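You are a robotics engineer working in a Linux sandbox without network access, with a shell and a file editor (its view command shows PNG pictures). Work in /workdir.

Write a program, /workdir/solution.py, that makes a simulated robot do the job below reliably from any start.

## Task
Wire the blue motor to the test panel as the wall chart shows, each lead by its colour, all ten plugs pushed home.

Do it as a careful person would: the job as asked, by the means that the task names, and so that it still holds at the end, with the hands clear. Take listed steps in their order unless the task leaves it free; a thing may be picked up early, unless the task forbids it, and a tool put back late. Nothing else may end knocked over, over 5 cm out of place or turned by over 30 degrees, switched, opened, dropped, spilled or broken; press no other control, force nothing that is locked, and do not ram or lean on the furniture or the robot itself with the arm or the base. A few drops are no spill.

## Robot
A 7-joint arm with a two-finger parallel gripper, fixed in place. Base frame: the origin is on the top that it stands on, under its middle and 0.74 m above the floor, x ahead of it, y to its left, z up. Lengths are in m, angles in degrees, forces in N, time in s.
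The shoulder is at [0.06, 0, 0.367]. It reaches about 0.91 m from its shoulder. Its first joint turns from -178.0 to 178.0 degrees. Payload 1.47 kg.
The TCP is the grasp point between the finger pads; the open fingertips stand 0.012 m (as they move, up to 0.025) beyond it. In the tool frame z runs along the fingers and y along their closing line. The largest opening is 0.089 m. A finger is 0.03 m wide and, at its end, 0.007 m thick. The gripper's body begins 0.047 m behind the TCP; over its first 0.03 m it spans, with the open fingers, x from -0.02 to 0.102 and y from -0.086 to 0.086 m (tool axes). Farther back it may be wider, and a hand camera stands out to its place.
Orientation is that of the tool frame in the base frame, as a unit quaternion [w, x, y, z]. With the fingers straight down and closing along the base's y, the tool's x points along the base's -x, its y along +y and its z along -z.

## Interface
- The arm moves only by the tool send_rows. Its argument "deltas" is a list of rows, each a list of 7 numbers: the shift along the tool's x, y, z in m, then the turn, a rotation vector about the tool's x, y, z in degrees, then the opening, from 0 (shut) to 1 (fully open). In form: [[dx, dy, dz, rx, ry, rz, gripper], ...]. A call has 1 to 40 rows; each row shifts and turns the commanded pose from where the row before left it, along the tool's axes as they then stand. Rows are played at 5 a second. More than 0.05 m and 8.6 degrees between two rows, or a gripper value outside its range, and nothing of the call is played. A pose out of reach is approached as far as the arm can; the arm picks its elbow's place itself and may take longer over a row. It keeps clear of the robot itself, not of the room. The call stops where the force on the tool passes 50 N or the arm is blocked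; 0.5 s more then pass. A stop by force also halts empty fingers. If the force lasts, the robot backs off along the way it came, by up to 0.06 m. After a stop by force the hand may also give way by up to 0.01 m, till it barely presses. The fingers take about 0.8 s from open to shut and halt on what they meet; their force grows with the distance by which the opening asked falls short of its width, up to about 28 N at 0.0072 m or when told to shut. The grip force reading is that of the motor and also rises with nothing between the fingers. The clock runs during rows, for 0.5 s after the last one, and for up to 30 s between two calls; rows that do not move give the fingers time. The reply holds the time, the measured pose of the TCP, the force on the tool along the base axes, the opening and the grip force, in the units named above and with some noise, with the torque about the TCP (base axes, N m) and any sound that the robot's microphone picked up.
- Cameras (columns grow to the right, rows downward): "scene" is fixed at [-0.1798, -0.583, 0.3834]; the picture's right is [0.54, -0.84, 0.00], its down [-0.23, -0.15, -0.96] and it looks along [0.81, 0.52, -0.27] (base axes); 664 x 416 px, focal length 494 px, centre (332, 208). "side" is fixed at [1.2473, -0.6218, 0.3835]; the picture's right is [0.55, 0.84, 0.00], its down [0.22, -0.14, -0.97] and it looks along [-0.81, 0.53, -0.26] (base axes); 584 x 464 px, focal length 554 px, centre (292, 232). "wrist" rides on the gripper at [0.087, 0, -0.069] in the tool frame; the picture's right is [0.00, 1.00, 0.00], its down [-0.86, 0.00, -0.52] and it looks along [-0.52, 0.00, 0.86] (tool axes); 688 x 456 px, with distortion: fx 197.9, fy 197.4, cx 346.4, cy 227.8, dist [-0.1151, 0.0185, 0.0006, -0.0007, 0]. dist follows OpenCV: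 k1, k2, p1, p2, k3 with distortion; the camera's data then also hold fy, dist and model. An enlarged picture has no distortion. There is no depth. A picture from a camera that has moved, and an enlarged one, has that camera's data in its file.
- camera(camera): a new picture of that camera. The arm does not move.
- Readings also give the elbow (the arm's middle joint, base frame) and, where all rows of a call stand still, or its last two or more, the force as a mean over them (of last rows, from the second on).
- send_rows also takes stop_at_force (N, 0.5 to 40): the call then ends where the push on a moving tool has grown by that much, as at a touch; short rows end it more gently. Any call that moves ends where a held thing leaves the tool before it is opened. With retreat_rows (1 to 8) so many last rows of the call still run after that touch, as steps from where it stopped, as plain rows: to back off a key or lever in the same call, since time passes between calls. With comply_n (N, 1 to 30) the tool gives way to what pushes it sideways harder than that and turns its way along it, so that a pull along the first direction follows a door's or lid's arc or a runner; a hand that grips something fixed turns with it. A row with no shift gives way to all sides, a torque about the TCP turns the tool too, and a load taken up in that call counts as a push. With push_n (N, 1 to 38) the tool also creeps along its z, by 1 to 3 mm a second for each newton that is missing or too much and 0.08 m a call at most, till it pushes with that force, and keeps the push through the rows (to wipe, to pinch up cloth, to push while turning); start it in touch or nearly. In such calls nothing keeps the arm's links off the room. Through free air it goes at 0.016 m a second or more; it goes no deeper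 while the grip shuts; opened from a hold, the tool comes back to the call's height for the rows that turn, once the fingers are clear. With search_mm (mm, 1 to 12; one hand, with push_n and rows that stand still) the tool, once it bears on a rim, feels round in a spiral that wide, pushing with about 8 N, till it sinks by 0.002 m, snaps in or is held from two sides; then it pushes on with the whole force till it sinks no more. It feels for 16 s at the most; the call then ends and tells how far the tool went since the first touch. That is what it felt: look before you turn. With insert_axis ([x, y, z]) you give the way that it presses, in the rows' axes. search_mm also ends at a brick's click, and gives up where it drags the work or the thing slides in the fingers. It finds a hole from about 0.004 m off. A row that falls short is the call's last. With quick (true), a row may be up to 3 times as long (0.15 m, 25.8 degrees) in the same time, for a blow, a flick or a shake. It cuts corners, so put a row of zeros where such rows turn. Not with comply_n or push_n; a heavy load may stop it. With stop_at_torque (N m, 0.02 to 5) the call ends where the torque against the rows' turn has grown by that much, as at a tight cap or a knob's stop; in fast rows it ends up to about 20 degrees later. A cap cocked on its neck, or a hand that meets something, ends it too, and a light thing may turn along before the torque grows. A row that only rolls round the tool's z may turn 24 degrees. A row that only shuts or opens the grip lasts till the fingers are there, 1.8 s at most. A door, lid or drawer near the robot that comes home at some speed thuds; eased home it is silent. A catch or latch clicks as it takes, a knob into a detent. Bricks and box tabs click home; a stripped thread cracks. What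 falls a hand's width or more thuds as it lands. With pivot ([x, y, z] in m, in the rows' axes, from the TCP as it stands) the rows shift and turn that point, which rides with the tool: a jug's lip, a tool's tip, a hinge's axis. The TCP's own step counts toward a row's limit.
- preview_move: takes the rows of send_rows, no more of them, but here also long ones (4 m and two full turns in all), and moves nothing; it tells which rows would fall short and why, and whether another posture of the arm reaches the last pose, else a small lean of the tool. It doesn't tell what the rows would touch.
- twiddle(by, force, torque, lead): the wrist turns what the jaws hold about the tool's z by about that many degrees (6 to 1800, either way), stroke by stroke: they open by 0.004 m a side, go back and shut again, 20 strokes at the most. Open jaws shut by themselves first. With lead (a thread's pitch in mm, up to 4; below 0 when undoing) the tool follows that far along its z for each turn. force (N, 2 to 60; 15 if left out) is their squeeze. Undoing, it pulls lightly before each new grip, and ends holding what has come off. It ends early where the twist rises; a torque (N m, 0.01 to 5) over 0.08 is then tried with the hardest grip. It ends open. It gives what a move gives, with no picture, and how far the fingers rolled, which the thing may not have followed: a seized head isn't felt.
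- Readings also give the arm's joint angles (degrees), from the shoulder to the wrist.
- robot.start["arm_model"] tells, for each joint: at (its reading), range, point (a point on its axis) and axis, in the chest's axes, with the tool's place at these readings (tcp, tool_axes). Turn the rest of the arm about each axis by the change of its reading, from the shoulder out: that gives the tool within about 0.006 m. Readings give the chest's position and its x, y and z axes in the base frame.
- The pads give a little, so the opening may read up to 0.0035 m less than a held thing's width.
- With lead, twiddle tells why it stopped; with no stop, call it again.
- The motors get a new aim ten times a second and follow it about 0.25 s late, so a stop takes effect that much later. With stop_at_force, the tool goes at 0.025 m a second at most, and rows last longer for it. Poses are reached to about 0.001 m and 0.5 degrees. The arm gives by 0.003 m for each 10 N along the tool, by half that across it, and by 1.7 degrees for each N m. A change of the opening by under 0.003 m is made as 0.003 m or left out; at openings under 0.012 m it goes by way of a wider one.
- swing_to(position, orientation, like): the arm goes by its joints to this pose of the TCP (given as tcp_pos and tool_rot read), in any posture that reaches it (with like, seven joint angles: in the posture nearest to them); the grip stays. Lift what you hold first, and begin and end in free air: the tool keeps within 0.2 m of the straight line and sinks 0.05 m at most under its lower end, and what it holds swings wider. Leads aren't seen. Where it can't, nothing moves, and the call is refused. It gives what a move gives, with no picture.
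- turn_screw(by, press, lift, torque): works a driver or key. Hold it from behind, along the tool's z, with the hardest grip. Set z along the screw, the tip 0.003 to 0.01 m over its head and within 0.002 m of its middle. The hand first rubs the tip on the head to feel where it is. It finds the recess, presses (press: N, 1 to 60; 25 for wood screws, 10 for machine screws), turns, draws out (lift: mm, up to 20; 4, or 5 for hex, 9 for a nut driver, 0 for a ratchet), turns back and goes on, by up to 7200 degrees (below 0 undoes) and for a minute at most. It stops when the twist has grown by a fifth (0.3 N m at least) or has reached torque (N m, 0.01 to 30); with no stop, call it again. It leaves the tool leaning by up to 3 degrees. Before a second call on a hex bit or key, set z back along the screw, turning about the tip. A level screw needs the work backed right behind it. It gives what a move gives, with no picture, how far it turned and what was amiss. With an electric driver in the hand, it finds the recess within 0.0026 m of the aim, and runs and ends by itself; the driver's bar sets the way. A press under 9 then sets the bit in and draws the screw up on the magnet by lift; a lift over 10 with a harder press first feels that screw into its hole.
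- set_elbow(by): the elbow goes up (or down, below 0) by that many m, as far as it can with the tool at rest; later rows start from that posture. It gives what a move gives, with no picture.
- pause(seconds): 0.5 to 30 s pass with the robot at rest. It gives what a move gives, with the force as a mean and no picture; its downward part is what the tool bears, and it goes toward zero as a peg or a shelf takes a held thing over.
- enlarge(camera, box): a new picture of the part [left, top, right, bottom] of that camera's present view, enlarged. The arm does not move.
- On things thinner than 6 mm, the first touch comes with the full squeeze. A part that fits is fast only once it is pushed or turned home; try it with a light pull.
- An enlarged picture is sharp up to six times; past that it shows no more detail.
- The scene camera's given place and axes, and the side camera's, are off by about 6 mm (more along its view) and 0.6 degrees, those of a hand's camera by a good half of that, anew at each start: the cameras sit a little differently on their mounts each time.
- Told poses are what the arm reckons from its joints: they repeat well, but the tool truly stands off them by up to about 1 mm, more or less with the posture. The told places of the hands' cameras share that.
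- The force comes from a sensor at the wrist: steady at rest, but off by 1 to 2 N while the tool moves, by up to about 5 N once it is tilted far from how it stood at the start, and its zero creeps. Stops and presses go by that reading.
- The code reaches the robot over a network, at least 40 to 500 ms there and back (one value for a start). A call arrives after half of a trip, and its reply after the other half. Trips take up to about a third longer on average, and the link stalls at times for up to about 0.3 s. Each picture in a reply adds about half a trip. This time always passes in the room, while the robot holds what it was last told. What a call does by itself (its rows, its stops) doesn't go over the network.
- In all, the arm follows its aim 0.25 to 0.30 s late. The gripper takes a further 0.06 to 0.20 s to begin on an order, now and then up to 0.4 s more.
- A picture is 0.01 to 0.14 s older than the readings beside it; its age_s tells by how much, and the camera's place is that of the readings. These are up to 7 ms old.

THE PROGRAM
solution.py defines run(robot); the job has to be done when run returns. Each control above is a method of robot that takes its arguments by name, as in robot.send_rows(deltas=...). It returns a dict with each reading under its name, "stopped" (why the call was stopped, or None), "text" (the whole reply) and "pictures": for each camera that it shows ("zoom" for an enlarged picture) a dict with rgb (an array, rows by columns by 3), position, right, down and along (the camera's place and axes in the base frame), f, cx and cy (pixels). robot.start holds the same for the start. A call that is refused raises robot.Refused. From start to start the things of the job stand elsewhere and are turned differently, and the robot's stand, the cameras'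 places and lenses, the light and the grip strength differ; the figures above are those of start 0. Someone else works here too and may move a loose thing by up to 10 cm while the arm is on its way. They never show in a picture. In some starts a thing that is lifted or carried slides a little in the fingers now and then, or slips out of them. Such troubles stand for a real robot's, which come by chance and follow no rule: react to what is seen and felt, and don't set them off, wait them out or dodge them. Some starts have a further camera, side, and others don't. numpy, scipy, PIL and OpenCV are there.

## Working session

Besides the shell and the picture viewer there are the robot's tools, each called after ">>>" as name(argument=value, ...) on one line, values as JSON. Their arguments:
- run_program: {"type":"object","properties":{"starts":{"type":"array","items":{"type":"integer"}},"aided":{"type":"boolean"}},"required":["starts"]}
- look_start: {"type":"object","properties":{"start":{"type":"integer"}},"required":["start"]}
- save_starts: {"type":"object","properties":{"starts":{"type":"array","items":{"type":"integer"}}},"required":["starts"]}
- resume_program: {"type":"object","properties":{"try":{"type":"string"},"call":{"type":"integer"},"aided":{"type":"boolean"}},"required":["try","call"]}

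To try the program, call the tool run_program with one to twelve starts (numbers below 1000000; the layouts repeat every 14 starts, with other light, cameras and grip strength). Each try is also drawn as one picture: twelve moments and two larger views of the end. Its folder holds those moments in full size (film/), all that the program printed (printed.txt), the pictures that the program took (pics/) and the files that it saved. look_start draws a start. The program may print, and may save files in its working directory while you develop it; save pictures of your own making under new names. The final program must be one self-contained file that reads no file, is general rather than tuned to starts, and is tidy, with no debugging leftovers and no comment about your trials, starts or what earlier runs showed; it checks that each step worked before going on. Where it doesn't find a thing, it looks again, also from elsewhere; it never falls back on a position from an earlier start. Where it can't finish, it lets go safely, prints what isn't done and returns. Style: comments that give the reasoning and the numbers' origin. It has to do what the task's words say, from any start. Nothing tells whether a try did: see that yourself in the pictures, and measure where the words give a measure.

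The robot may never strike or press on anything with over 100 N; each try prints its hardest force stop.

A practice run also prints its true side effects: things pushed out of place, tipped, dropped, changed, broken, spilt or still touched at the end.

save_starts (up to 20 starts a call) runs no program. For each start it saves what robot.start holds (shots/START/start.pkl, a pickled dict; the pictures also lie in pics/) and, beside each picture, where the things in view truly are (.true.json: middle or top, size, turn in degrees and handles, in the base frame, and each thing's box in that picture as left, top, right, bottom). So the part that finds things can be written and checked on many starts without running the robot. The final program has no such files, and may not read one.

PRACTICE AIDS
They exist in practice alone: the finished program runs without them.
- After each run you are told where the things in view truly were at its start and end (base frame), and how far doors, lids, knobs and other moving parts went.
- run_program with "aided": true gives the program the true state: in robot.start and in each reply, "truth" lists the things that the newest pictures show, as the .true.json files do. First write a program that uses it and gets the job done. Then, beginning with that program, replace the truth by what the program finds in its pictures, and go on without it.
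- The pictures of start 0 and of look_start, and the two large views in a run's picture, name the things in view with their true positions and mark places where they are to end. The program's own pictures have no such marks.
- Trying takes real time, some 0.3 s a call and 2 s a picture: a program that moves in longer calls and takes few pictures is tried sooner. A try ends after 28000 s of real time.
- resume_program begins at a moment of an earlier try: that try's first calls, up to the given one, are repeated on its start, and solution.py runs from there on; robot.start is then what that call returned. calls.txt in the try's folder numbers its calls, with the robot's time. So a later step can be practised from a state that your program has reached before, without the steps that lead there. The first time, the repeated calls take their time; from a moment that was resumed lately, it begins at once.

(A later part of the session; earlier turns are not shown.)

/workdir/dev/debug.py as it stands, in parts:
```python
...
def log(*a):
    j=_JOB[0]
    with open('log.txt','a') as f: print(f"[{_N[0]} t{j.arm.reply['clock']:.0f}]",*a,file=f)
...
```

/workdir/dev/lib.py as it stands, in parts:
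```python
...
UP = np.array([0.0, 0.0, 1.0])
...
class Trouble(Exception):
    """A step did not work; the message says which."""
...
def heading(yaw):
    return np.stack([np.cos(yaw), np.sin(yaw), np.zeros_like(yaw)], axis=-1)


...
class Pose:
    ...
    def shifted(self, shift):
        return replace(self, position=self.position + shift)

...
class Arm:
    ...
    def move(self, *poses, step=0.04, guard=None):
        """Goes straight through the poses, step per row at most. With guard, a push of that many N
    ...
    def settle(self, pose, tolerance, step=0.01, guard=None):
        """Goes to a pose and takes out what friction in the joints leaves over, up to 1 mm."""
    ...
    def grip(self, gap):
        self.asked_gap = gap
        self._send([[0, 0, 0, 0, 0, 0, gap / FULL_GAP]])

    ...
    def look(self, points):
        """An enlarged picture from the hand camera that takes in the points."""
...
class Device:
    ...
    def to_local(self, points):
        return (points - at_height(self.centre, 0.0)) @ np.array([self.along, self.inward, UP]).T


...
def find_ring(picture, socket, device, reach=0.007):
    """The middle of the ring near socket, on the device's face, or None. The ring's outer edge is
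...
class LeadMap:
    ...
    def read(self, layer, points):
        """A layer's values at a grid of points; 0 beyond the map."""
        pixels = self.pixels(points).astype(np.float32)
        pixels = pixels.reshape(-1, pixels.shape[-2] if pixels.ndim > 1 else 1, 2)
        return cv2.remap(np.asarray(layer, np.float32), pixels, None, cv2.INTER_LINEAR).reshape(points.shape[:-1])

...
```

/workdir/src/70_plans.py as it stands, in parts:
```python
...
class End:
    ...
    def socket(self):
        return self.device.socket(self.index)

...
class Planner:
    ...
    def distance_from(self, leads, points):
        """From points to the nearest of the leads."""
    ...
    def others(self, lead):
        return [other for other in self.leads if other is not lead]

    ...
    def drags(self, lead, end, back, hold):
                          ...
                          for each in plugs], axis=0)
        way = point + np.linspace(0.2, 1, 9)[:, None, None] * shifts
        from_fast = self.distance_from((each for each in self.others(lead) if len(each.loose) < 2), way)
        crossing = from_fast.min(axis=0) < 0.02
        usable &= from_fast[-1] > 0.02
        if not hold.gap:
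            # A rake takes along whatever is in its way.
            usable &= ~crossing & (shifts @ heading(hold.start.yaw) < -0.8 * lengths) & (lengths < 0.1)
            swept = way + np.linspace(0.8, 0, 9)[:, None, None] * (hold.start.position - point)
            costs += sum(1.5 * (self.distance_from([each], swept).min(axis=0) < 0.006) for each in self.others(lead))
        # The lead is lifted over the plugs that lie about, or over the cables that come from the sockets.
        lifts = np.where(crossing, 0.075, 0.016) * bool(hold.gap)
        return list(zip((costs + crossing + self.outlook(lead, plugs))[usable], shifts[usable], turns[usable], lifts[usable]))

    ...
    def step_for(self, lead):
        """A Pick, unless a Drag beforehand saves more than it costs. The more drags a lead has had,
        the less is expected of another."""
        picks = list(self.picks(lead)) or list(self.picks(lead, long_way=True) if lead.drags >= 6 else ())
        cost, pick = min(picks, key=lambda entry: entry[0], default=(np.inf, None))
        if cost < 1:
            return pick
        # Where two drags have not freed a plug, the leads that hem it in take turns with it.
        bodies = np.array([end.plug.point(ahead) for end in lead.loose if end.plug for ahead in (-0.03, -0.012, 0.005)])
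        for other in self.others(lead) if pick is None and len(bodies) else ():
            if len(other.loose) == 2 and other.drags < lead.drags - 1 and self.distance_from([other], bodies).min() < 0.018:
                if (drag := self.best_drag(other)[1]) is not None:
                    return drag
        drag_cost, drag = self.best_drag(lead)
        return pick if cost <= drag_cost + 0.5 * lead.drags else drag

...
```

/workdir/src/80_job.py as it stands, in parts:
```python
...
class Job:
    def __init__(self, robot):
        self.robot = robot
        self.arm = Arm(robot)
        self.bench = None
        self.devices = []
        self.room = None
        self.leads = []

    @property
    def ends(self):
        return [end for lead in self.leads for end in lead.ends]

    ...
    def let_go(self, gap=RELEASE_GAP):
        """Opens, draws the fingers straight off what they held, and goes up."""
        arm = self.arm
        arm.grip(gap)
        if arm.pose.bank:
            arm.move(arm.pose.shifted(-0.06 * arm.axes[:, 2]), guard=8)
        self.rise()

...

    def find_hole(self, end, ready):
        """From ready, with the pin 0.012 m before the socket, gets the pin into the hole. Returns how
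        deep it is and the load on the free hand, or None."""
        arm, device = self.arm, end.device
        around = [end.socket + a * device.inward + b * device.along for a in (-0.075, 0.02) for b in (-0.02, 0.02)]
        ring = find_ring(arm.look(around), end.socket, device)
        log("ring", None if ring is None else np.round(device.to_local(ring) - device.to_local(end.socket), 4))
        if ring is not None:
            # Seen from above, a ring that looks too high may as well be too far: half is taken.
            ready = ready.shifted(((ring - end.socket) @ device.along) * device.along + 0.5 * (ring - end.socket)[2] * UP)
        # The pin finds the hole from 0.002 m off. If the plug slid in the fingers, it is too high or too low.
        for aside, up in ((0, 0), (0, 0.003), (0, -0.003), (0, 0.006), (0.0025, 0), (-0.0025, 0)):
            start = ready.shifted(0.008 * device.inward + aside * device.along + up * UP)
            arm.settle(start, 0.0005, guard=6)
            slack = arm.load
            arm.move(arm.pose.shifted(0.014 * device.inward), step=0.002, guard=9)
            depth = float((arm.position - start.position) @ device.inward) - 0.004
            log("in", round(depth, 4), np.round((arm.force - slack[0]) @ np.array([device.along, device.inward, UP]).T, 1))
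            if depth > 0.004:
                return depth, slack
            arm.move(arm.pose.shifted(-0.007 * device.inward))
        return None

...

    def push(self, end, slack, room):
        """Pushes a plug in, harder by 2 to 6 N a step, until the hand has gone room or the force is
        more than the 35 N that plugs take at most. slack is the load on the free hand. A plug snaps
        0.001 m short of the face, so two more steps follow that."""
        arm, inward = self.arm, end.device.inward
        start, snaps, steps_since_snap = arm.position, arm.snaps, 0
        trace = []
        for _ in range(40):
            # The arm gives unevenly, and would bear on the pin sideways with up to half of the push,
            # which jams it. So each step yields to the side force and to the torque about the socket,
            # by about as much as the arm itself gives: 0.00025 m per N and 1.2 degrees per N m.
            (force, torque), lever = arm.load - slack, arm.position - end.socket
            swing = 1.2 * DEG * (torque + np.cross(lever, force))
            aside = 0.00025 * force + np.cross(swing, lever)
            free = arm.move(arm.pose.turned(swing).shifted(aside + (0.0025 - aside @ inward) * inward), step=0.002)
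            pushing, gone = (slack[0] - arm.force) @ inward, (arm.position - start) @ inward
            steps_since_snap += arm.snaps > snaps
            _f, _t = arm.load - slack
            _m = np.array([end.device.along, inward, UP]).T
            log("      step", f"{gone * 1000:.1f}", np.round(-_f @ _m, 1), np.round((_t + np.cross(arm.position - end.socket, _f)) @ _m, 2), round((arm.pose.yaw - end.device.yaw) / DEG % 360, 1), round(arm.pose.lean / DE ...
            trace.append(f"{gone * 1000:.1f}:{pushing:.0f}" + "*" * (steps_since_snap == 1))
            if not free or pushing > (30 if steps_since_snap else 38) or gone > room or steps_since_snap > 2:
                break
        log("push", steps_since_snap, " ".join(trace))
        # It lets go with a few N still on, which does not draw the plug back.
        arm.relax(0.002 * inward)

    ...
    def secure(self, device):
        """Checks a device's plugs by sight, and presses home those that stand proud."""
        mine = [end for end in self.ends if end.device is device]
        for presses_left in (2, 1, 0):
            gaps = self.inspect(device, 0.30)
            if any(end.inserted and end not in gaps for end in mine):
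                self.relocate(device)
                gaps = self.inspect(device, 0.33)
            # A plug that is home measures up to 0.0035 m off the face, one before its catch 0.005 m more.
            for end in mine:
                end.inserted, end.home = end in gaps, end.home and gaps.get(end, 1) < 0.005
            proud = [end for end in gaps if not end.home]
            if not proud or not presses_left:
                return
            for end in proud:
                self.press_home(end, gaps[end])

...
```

```bash
cd /workdir && grep -h "STOP" runs/01[1-8]_start*/trace.txt | sed 's/.*STOP//' | sed 's/[0-9.-]\+/#/g' | sort | uniq -c | sort -rn | head -20; grep -h "heard" runs/01[1-8]_start*/trace.txt | sed 's/.*heard/heard/' | sed 's/[0-9.-]\+/#/g' | sort | uniq -c | sort -rn | head; grep -h "TROUBLE" runs/015_start*/log.txt | sed 's/.*TROUBLE//' | sort | uniq -c | sort -rn
```

```text
    134  stopped in row #: the force on the tool changed by as much as was asked; the commanded pose now lies on the row's line, as far along as the tool got []
      5  stopped in row #: the force on the tool passed its limit at # N (the readings are from after the stop); the commanded pose is now the measured one []
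      2  stopped in row #: the held thing left the tool; the commanded pose is now the measured one []
      1  stopped in row #: the arm was blocked; the commanded pose is now the measured one []
    206 heard: snap']
      2 heard: thud']
     31  the fingers came down on something
      2  the fingers shut at 0.0172 m
      1  the yellow lead is not where it was
      1  the fingers shut at 0.0164 m
```

```bash
cd /workdir && for s in 16 17 18 19 20 21 22 23 24 25 26 27; do echo -n "$s: "; grep "\] in " runs/015_start$s/log.txt | awk '{printf "%s ", $4}'; echo; done; cat src/40_devices.py
```

```text
16: 0.0063 0.0071 0.0097 0.0058 0.0095 0.0068 0.0062 0.0069 0.0089 0.0058 
17: 0.0008 0.0005 0.0088 0.0084 0.0051 0.0092 0.0093 0.0061 0.0051 0.0093 0.0084 0.004 
18: 0.0027 0.0076 0.0067 0.0069 0.0067 0.0066 0.0085 0.0064 0.0065 0.0027 0.0072 0.0066 
19: 0.0078 0.0062 0.0076 0.0063 0.0063 0.0073 0.0074 0.0065 
20: 0.0063 0.0075 0.0089 0.0067 0.0068 0.0075 0.0074 0.0074 0.0071 0.007 
21: 0.0078 0.0084 0.0077 0.0071 0.0078 0.0068 0.0077 0.0078 0.0076 0.0078 
22: 0.0068 0.0093 0.0092 0.0071 0.0058 0.0064 0.0085 0.0065 0.0068 0.007 
23: 0.0095 0.0092 0.0069 0.0077 0.007 0.0093 0.007 0.0078 0.0094 0.0068 
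24: 0.0008 -0.0 0.0002 0.0001 0.0056 0.0069 0.0057 0.0005 0.0007 0.0066 0.0092 0.0067 0.0064 0.0061 0.0082 0.0014 -0.0004 -0.0005 -0.0005 0.0075 
25: 0.0087 0.0075 0.0089 0.0076 0.0081 0.0077 0.0061 0.0073 0.0068 0.0073 
26: 0.0085 0.0049 0.0068 0.0053 0.0061 0.0082 0.0066 0.0066 0.0065 
27: 0.009 0.0071 0.0087 0.0072 0.0068 0.0092 0.0065 0.007 0.0071 0.0068 
# ---------------------------------------------------------------------- the panel and the motor

@dataclass(eq=False)
class Device:
    """A row of five sockets: centre is the middle one, yaw points into the face."""
    centre: np.ndarray
    yaw: float
    name: str = "device"
    blueness: float = 0.0
    lettering: np.ndarray = None
    nudges: int = 0

    @property
    def inward(self):
        return heading(self.yaw)

    @property
    def along(self):
        return heading(self.yaw - np.pi / 2)

    def socket(self, index):
        return self.centre + (index - 2) * SOCKET_PITCH * self.along

    @property
    def sockets(self):
        return np.array([self.socket(index) for index in range(5)])

    @property
    def label_plate(self):
        return self.from_local(box_corners(((-0.10, 0.10), (0, 0), (0.035, 0.107))))

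    @property
    def boxes(self):
        """Its solid as ranges along, inward and up: the motor is a terminal box, a drum and a shaft."""
        if self.name == "panel":
            return [((-0.102, 0.102), (0.0, 0.150), (0.0, DEVICE_TOP))]
        return [((-0.098, 0.098), (0.0, 0.045), (0.034, 0.107)),
                ((-0.094, 0.125), (0.030, 0.175), (0.0, DEVICE_TOP)),
                ((-0.126, -0.094), (0.090, 0.120), (0.058, 0.084))]

    def from_local(self, points):
        return at_height(self.centre, 0.0) + np.asarray(points) @ np.array([self.along, self.inward, UP])

    def to_local(self, points):
        return (points - at_height(self.centre, 0.0)) @ np.array([self.along, self.inward, UP]).T


def dark_ellipses(picture):
    """The middles of the dark ellipses on light ground that could be socket rings."""
    grey = cv2.GaussianBlur(picture.rgb.astype(np.float32).mean(axis=2), (0, 0), 0.8)
    paper = cv2.dilate(grey, np.ones((61, 61), np.uint8))
    contours, family = cv2.findContours((grey < 0.58 * paper).astype(np.uint8), cv2.RETR_CCOMP, cv2.CHAIN_APPROX_NONE)
    found = []
    for contour, (_, _, _, parent) in zip(contours, family[0] if contours else []):
        if parent >= 0 or len(contour) < 24:
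            continue
        middle, axes, angle = cv2.fitEllipse(contour)
        place = picture.at_level(middle, SOCKET_HEIGHT)[0]
        if not np.all(np.isfinite(place)) or min(axes) < 5:
            continue
        expected = 2 * RING_RADIUS * picture.focal[0] / ((place - picture.position) @ picture.axes[:, 2])
        offsets = (contour[:, 0] - middle) @ turn(UP * angle * DEG)[:2, :2]
        misfit = (np.linalg.norm(2 * offsets / axes, axis=1) - 1) * min(axes) / 2
        if 0.65 < max(axes) / expected < 1.7 and np.std(misfit) < 0.3 + 0.006 * min(axes):
            found.append(middle)
    return np.array(found).reshape(-1, 2)


def find_devices(picture):
    """Every row of five rings that lie a socket pitch apart at the sockets' height."""
    places = picture.at_level(dark_ellipses(picture), SOCKET_HEIGHT) if picture.rgb.size else []
    devices = []
    for first, last in itertools.combinations(places, 2):
        if abs(np.linalg.norm(last - first) / (4 * SOCKET_PITCH) - 1) > 0.10:
            continue
        row = np.linspace(first, last, 5)
        if np.linalg.norm(row[:, None] - places, axis=2).min(axis=1).max() < 0.004:
            inward = np.cross(UP, last - first)
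            devices.append(Device(row[2], yaw_of(inward * np.sign(inward @ (row[2] - picture.position)))))
    return devices


def find_ring(picture, socket, device, reach=0.007):
    """The middle of the ring near socket, on the device's face, or None. The ring's outer edge is
    sought along rays, so that a part of it is enough when a plug or a finger hides the rest."""
    step = 0.0002
    angles = np.arange(72) * 5 * DEG
    spokes = np.cos(angles)[:, None] * device.along + np.sin(angles)[:, None] * UP
    # First the best place for the whole edge, then a circle through the edge itself.
    span = (-RING_RADIUS - reach - 0.003, RING_RADIUS + reach + 0.003)
    points = grid(socket, device.along, UP, span, span, step)
    colours, _ = picture.sample(points)
    grey = colours.mean(axis=2)
    paper = np.percentile(grey, 90)
    half = int((RING_RADIUS + 0.0025) / step)
    radius = np.hypot(*np.mgrid[-half:half + 1, -half:half + 1]) * step - RING_RADIUS
    rim = np.where(np.abs(radius) < 0.002, np.sign(radius), 0).astype(np.float32)
    rim[rim > 0] /= (rim > 0).sum()
    rim[rim < 0] /= (rim < 0).sum()
    score = cv2.matchTemplate(np.minimum(grey / paper, 0.8).astype(np.float32), rim, cv2.TM_CCORR)
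    row, column = np.unravel_index(np.argmax(score), score.shape)
    middle = points[row + half, column + half]
    radii = RING_RADIUS + np.arange(-0.002, 0.00201, 0.0001)
    colours, _ = picture.sample(middle + radii[None, :, None] * spokes[:, None])
    grey = colours.mean(axis=2)
    inner, outer = grey[:, :8].mean(axis=1), grey[:, -8:].mean(axis=1)
    clear = (inner < 0.5 * outer) & (outer > 0.45 * paper) & (np.ptp(grey[:, :8], axis=1) < 0.15 * outer)
    clear &= np.ptp(grey[:, -8:], axis=1) < 0.2 * outer
    if clear.sum() < 14:
        return None
    light = np.clip((grey - inner[:, None]) / np.maximum(outer - inner, 1)[:, None], 0, 1)
    edge = radii[-1] + 0.00005 - 0.0001 * light.sum(axis=1) - RING_RADIUS
    flat = np.column_stack([np.cos(angles), np.sin(angles)])[clear]
    # The last unknown is the blur's share of the radius, held small where only an arc is seen.
    fit = least_squares(lambda x: np.r_[flat @ x[:2] + x[2] - edge[clear], 2 * x[2]], np.zeros(3),
                        loss="soft_l1", f_scale=0.00015, x_scale=0.001)
    if np.median(np.abs(fit.fun)) > 0.0003:
        return None
    return middle + fit.x[0] * device.along + fit.x[1] * UP


def ring_pixels(picture, device):
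    """The pixels of all five rings of a device, or None."""
    rings = [find_ring(picture, socket, device) for socket in device.sockets]
    return None if any(ring is None for ring in rings) else picture.project(rings)


def calibrate(devices, sightings):
    """Fits the devices' places and the hand camera's mount to (picture, device, pixels) sightings
    from several sides. Moves the devices there; returns the mount and the mean misfit."""
    def fitted(x):
        return [Device(np.array([*x[7 + 3 * i:9 + 3 * i], x[6]]), x[9 + 3 * i]) for i in range(len(devices))]

    def misfits(x):
        models, errors = fitted(x), []
        for picture, device, pixels in sightings:
            camera, model = Picture(picture.data, x[:6]), models[devices.index(device)]
            depth = (model.centre - camera.position) @ camera.axes[:, 2]
            errors.append((camera.project(model.sockets) - pixels).ravel() * depth / camera.focal[0])
        return np.concatenate(errors)

    def weighed(x):
        # The mount is off by about 4 mm and 0.4 degrees, the arm's reckoning by up to 1 mm.
        return np.r_[misfits(x) / 0.0007, x[:3] / 0.004, x[3:6] / (0.4 * DEG), (x[6] - SOCKET_HEIGHT) / 0.0004]

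    start = np.r_[np.zeros(6), SOCKET_HEIGHT, np.ravel([[*d.centre[:2], d.yaw] for d in devices])]
    x = least_squares(weighed, start, x_scale=0.001).x
    for device, model in zip(devices, fitted(x)):
        device.centre, device.yaw = model.centre, model.yaw
    return x[:6], float(np.sqrt(np.mean(misfits(x) ** 2)))


def blueness(picture, device):
    """How blue the top of the thing behind a row of sockets is."""
    colours, _ = picture.sample(grid(device.from_local([0, 0.09, 0.125]), device.along, device.inward,
                                     (-0.05, 0.05), (-0.02, 0.02), 0.004))
    return -float(np.median(warmth(log_colour(colours))))


def lettering(picture, device, beside=0.0, over=0.0):
    """The strip of letters over a device's sockets in grey, widened by the margins, and which of it
    is in view. Plugs do not hide it from above, so the device is known again by it."""
    points = grid(device.centre, device.along, UP, (-0.085 - beside, 0.085 + beside), (0.012 - over, 0.038 + over), 0.001)
    colours, seen = picture.sample(points)
    return cv2.GaussianBlur(colours.mean(axis=2), (0, 0), 1.0), seen


def lettering_likeness(picture, device):
    """1 if the letters are where they should be, about 0.5 if they are 0.003 m off; None if too
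    few of them are in view."""
    grey, seen = lettering(picture, device)
    if seen.mean() < 0.3:
        return None
    return float(unit(grey[seen] - grey[seen].mean()) @ unit(device.lettering[seen] - device.lettering[seen].mean()))


def find_again(picture, device):
    """A device that may have been shifted by 0.1 m and turned by 40 degrees, or None."""
    def moved(along, inward, turned):
        return replace(device, centre=device.centre + along * device.along + inward * device.inward, yaw=device.yaw + turned)

    guesses = []
    for inward, turned in itertools.product(np.arange(-0.13, 0.131, 0.008), np.arange(-40, 41, 4) * DEG):
        guess = moved(0.0, inward, turned)
        scores = cv2.matchTemplate(lettering(picture, guess, 0.11, 0.005)[0], device.lettering, cv2.TM_CCOEFF_NORMED)
        aside = np.unravel_index(np.argmax(scores), scores.shape)[1] * 0.001 - 0.11
        guesses.append((scores.max(), aside * np.cos(turned), inward + aside * np.sin(turned), turned))
    start = np.array(max(guesses)[1:])
    fit = minimize(lambda x: -(lettering_likeness(picture, moved(*x)) or 0.0), start, method="Nelder-Mead",
                   options={"initial_simplex": start + np.r_[np.zeros((1, 3)), np.diag([0.002, 0.004, 2 * DEG])]})
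    return moved(*fit.x) if -fit.fun > 0.7 else None
```

```bash
cd /workdir && grep -H "left the tool\|thud" runs/01[1-8]_start*/trace.txt | cut -c1-330; for s in 16 17 18 19 20 21 22 23 24 25 26 27; do echo -n "$s: "; grep -c "came down" runs/015_start$s/log.txt; done | tr '\n' ' '; echo; grep -v "letters\|step" runs/015_start24/log.txt | cut -c1-170 | head -90
```

```text
runs/011_start2/trace.txt:455 swing_to {'position': [0.3339546976150308, -0.360731745426384, 0.3257466280705168], 'orientation': [np.float64(0.0), np.float64(0.9992835163440388), np.float64(-0.03784777355529978), np.float64(-0.0)], 'like': [-52.81441401487611, -2.968557323210247, 0.0, 120.529506842916, 0.031026430545047147, 62.4
runs/011_start2/trace.txt:474 swing_to {'position': [0.3339546976150308, -0.360731745426384, 0.3257466280705168], 'orientation': [np.float64(0.0), np.float64(0.9980315119062982), np.float64(0.0627144420530759), np.float64(-0.0)], 'like': [-52.81684272940263, -2.960909469271213, 0.0, 120.51968402059654, 0.02622425756495136, 62.46
runs/014_start1/trace.txt:231 send_rows {} 1 t 432.9 [0.4157, 0.0518, 0.0266] F [0.4, -0.1, 0.4] gap 0.0239 J [8.0, 25.9, 0.2, 148.9, -0.5, 5.0, -1.5] STOP stopped in row 1: the held thing left the tool; the commanded pose is now the measured one []
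runs/015_start26/trace.txt:289 send_rows {} 1 t 473.1 [0.2119, 0.2448, 0.0249] F [0.6, -0.3, 1.3] gap 0.0235 J [58.2, 22.0, 0.0, 161.9, 0.1, -3.9, 35.0] STOP stopped in row 1: the held thing left the tool; the commanded pose is now the measured one []
16: 0 17: 3 18: 2 19: 3 20: 1 21: 12 22: 0 23: 3 24: 0 25: 6 26: 0 27: 1 
[20 t21] order ['green', 'black', 'blue', 'yellow', 'red']
[20 t21] green Drag plug [0.66  0.008] [0.021 0.021] -11 
[36 t51] the green plug at the panel Pick
[45 t64] picked roll -176 lean 6 bank 0 skew 0 gap 0.0127 lower -0.0005
[50 t76] ring [0.     0.     0.0015]
[53 t79] in 0.0008 [ 0.9 -0.4 -0.4]
[57 t84] in -0.0 [-0.1 -1.2 -0.9]
[61 t89] in 0.0002 [-0.1 -0.5 -0.3]
[67 t95] in 0.0001 [-0.  -1.2 -0.1]
[70 t99] in 0.0056 [-0.  -4.8 -0.5]
[83 t112] push 3 0.7:7 3.5:6 5.8:6 6.2:8 6.7:10 7.1:14 7.4:16 7.9:18 8.6:19 10.2:20 12.8:20* 12.8:23 12.9:26
[89 t122] green Drag cable [0.569 0.028] [0.106 0.106] 0 
[105 t156] the green plug at the motor Pick
[114 t168] picked roll -34 lean 6 bank 0 skew 0 gap 0.0139 lower -0.0005
[119 t178] ring [ 0.0005 -0.      0.0015]
[124 t184] in 0.0069 [ 1.6 -5.3 -1.5]
[137 t197] push 3 0.9:7 4.6:6 5.9:7 6.6:10 7.0:12 7.7:15 8.1:17 8.7:21 8.9:24 9.0:26 13.9:23* 13.9:26 14.3:29
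[143 t207] black Drag plug [0.419 0.149] [-0.078 -0.078] 34 
[160 t242] the black plug at the panel Pick
[169 t256] picked roll -166 lean 6 bank 0 skew 0 gap 0.0127 lower -0.0002
[174 t271] ring [-0.0011  0.      0.0008]
[179 t276] in 0.0057 [ 3.1 -5.5  1.1]
[190 t287] push 3 0.0:8 4.9:6 5.5:8 6.2:11 6.6:12 6.9:15 7.2:17 7.5:19 11.9:18* 12.0:21 12.1:23
[196 t298] the black plug at the motor Pick
[206 t312] picked roll 10 lean 6 bank 0 skew 0 gap 0.0132 lower -0.0002
[211 t324] ring [-0.001  -0.      0.0011]
[216 t329] in 0.0005 [ 0.3 -1.2 -0.4]
[219 t333] in 0.0007 [ 0.1 -0.8  0. ]
[225 t339] in 0.0066 [ 2.3 -6.8  0.1]
[235 t349] push 3 3.5:5 5.4:7 5.9:9 6.4:12 7.2:15 7.7:18 10.1:18 12.0:21* 12.1:27 12.2:30
[241 t360] the blue plug at the motor Pick
[251 t375] picked roll 15 lean 6 bank 0 skew 0 gap 0.0127 lower -0.0003
[256 t385] ring [-0.0015  0.      0.0009]
[261 t391] in 0.0092 [ 1.6 -3.9  1.2]
[268 t398] push 3 2.4:4 3.1:7 4.0:10 6.1:11 8.7:11* 9.1:16 9.2:21
[274 t409] the blue plug at the panel Pick
[283 t422] picked roll -177 lean 6 bank 0 skew 0 gap 0.0127 lower 0.0009
[288 t437] ring [-0.0009  0.      0.0012]
[292 t442] in 0.0067 [ 3.1 -4.5  0.8]
[302 t452] push 3 3.2:3 5.0:4 5.8:6 6.4:8 7.1:10 7.6:12 10.7:12 11.9:13* 12.0:16 12.1:19
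[308 t462] the yellow plug at the motor Pick
[318 t477] picked roll 41 lean 12 bank 0 skew 0 gap 0.0127 lower 0.0001
[323 t497] ring [-0.0002  0.      0.0017]
[326 t500] in 0.0064 [ 1.2 -6.4 -3. ]
[334 t508] push 3 4.6:4 5.6:6 6.4:8 7.2:11 7.8:13 11.5:12* 12.0:15 12.2:19
[340 t520] the yellow plug at the panel Pick
[349 t531] picked roll -177 lean 6 bank 0 skew 0 gap 0.0127 lower -0.0
[354 t546] ring [ 0.0006 -0.      0.0011]
[357 t550] in 0.0061 [ 3.6 -5.1 -0.5]
[370 t563] push 3 0.7:8 5.4:5 5.9:7 6.4:9 6.8:11 7.5:14 7.9:16 8.2:19 8.5:20 8.6:23 12.9:20* 13.1:23 13.4:26
[376 t575] the red plug at the motor Pick
[386 t590] picked roll 46 lean 6 bank 0 skew 0 gap 0.0132 lower 0.0002
[391 t609] ring [-0.0007  0.      0.0013]
[396 t615] in 0.0082 [ 1.4 -4.  -0.2]
[404 t623] push 3 2.1:5 3.4:7 4.0:10 4.7:12 5.5:15 8.5:14* 9.5:16 9.6:22
[410 t633] the red plug at the panel Pick
[419 t645] picked roll -164 lean 6 bank 0 skew 0 gap 0.0132 lower -0.0
[424 t660] ring [-0.0003 -0.      0.0014]
[428 t665] in 0.0014 [ 0.2 -0.5 -0.2]
[434 t671] in -0.0004 [ 0.1 -1.  -0.5]
[440 t677] in -0.0005 [-0.2 -0.3  0.4]
[446 t684] in -0.0005 [-0.4 -1.3  0.3]
[452 t690] in 0.0075 [ 0.2 -4.1  1. ]
[461 t699] push 3 1.5:4 3.4:5 4.0:7 4.5:8 5.4:11 5.9:12 8.9:12* 10.0:13 10.0:16
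[466 t710] inspect panel {'green': 1.5, 'black': 1.0, 'blue': 1.5, 'yellow': 1.5, 'red': 1.5}
[468 t712] inspect motor {'green': 1.0, 'black': 1.5, 'blue': 1.5, 'yellow': 1.0, 'red': 1.5}
```

```bash
cd /workdir && python3 - <<'EOF'
import re
p='src/80_job.py'; s=open(p).read()
s=s.replace("""        self.leads = []

    @property
    def ends""","""        self.leads = []
        self.misses = []     # how far to the right of the aim each hole has turned out to be

    @property
    def ends""")
old=s[s.index("    def find_hole(self"):s.index("    def push(self")]
new='''    def aim_at(self, end, ready):
        """Corrects ready, which has the pin 0.012 m before the socket, by a close look at that."""
        device = end.device
        around = [end.socket + a * device.inward + b * device.along for a in (-0.075, 0.02) for b in (-0.02, 0.02)]
        ring = find_ring(self.arm.look(around), end.socket, device)
        log("ring", None if ring is None else np.round(device.to_local(ring) - device.to_local(end.socket), 4))
        if ring is None:
            return ready
        # Seen from above, a ring that looks too high may as well be too far: half is taken.
        return ready.shifted(((ring - end.socket) @ device.along) * device.along + 0.5 * (ring - end.socket)[2] * UP)

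    def find_hole(self, end, aim):
        """Gets the pin into the hole. Returns how deep it is and the load on the free hand, or None."""
        arm, device = self.arm, end.device
        # What is left of the camera's error is the same at each socket.
        aim = aim.shifted(np.sum(self.misses) / (len(self.misses) + 0.3) * device.along)
        # The pin finds the hole from 0.002 m off. A plug that slid in the fingers is too high or too low.
        for aside, up in 0.003 * np.array([(0, 0), (0, 1), (0, -1), (1, 0), (-1, 0), (0, 2), (0, -2),
                                           (1, 1), (-1, 1), (1, -1), (-1, -1)]):
            start = aim.shifted(0.008 * device.inward + aside * device.along + up * UP)
            arm.settle(start, 0.0005, guard=6)
            slack = arm.load
            arm.move(arm.pose.shifted(0.014 * device.inward), step=0.002, guard=9)
            depth = float((arm.position - start.position) @ device.inward) - 0.004
            log("in", round(depth, 4), np.round((arm.force - slack[0]) @ np.array([device.along, device.inward, UP]).T, 1))
            if depth > 0.004:
                return depth, slack
            arm.move(arm.pose.shifted(-0.007 * device.inward))
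        return None

    def plug_in(self, pick):
        """Takes a plug to its socket and pushes it in; if that fails, it goes back the way it came."""
        arm, end = self.arm, pick.end
        pick, lower = self.pick(pick)
        passed, entry, snaps = [], None, arm.snaps
        for pose in pick.route:
            if not arm.move(pose.shifted(lower * UP), guard=7) or arm.gap < 0.011:
                break
            passed.append(arm.pose)
        else:
            aim = self.aim_at(end, arm.pose)
            entry = self.find_hole(end, aim)
        if entry is None:
            if arm.gap > 0.0008:
                arm.move(*reversed(passed), pick.grip.shifted(0.002 * UP), guard=10)
            raise Trouble(f"{end} did not get into its socket")
        depth, slack = entry
        end.inserted = True
        # The pin is 0.018 m long. A hand that gets 0.003 m farther without a snap is slipping.
        self.push(end, slack, 0.021 - depth)
        end.home = arm.snaps > snaps
        if end.home:
            self.misses.append((arm.position - aim.position) @ end.device.along)
            log("miss", np.round((arm.position - aim.position) @ np.array([end.device.along, end.device.inward, UP]).T, 4))
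        self.let_go()

'''
s=s.replace(old,new)
old=s[s.index("            # A plug that is home measures"):s.index("            proud = [end")]
new='''            # Plugs that are home measure alike to 0.001 m, and up to 0.0035 m off the face; one that
            # has been drawn back out of its catch measures 0.004 m more.
            most = min(0.005, np.median([gaps[end] for end in gaps if end.home] or [1]) + 0.0028)
            for end in mine:
                end.inserted, end.home = end in gaps, end.home and gaps.get(end, 1) < most
'''
s=s.replace(old,new)
open(p,'w').write(s)
p='src/70_plans.py'; s=open(p).read()
old=s[s.index("            swept = way + np.linspace(0.8, 0, 9)"):s.index("        # The lead is lifted over the plugs")]
new='''            swept = np.concatenate([way + np.linspace(0.8, 0, 9)[:, None, None] * (hold.start.position - point),
                                    *(way + aside * heading(hold.start.yaw + np.pi / 2) for aside in (-0.025, 0.025))])
            costs += sum(1.5 * (self.distance_from([each], swept).min(axis=0) < 0.008) for each in self.others(lead))
'''
s=s.replace(old,new)
s=s.replace("""        # Where two drags have not freed a plug, the leads""","""        # Where three drags have not freed a plug, the leads""").replace("other.drags < lead.drags - 1 and","other.drags < lead.drags - 2 and")
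open(p,'w').write(s)
EOF
dev/build.sh dev/debug.py; grep -h -B1 "snap" runs/015_start*/trace.txt | grep snap | awk '{print $2,$3,$4}' | sort | uniq -c | sort -rn | head -5; python3 dev/replay.py 3 520 015_start21:97 015_start25:100,154 2>&1 | tail -8
```

```text
    115 send_rows {} 2
015_start21 97 gbykr ('drag', 'green', 0.007, 0.013, 0.016, 0) 1.6
015_start25 100 ygbkr ('drag', 'yellow', 0.013, 0.02, 0.016, -9) 1.5
015_start25 154 ygbkr ('drag', 'green', 0.013, 0.024, 0.016, 18) 2.4
```

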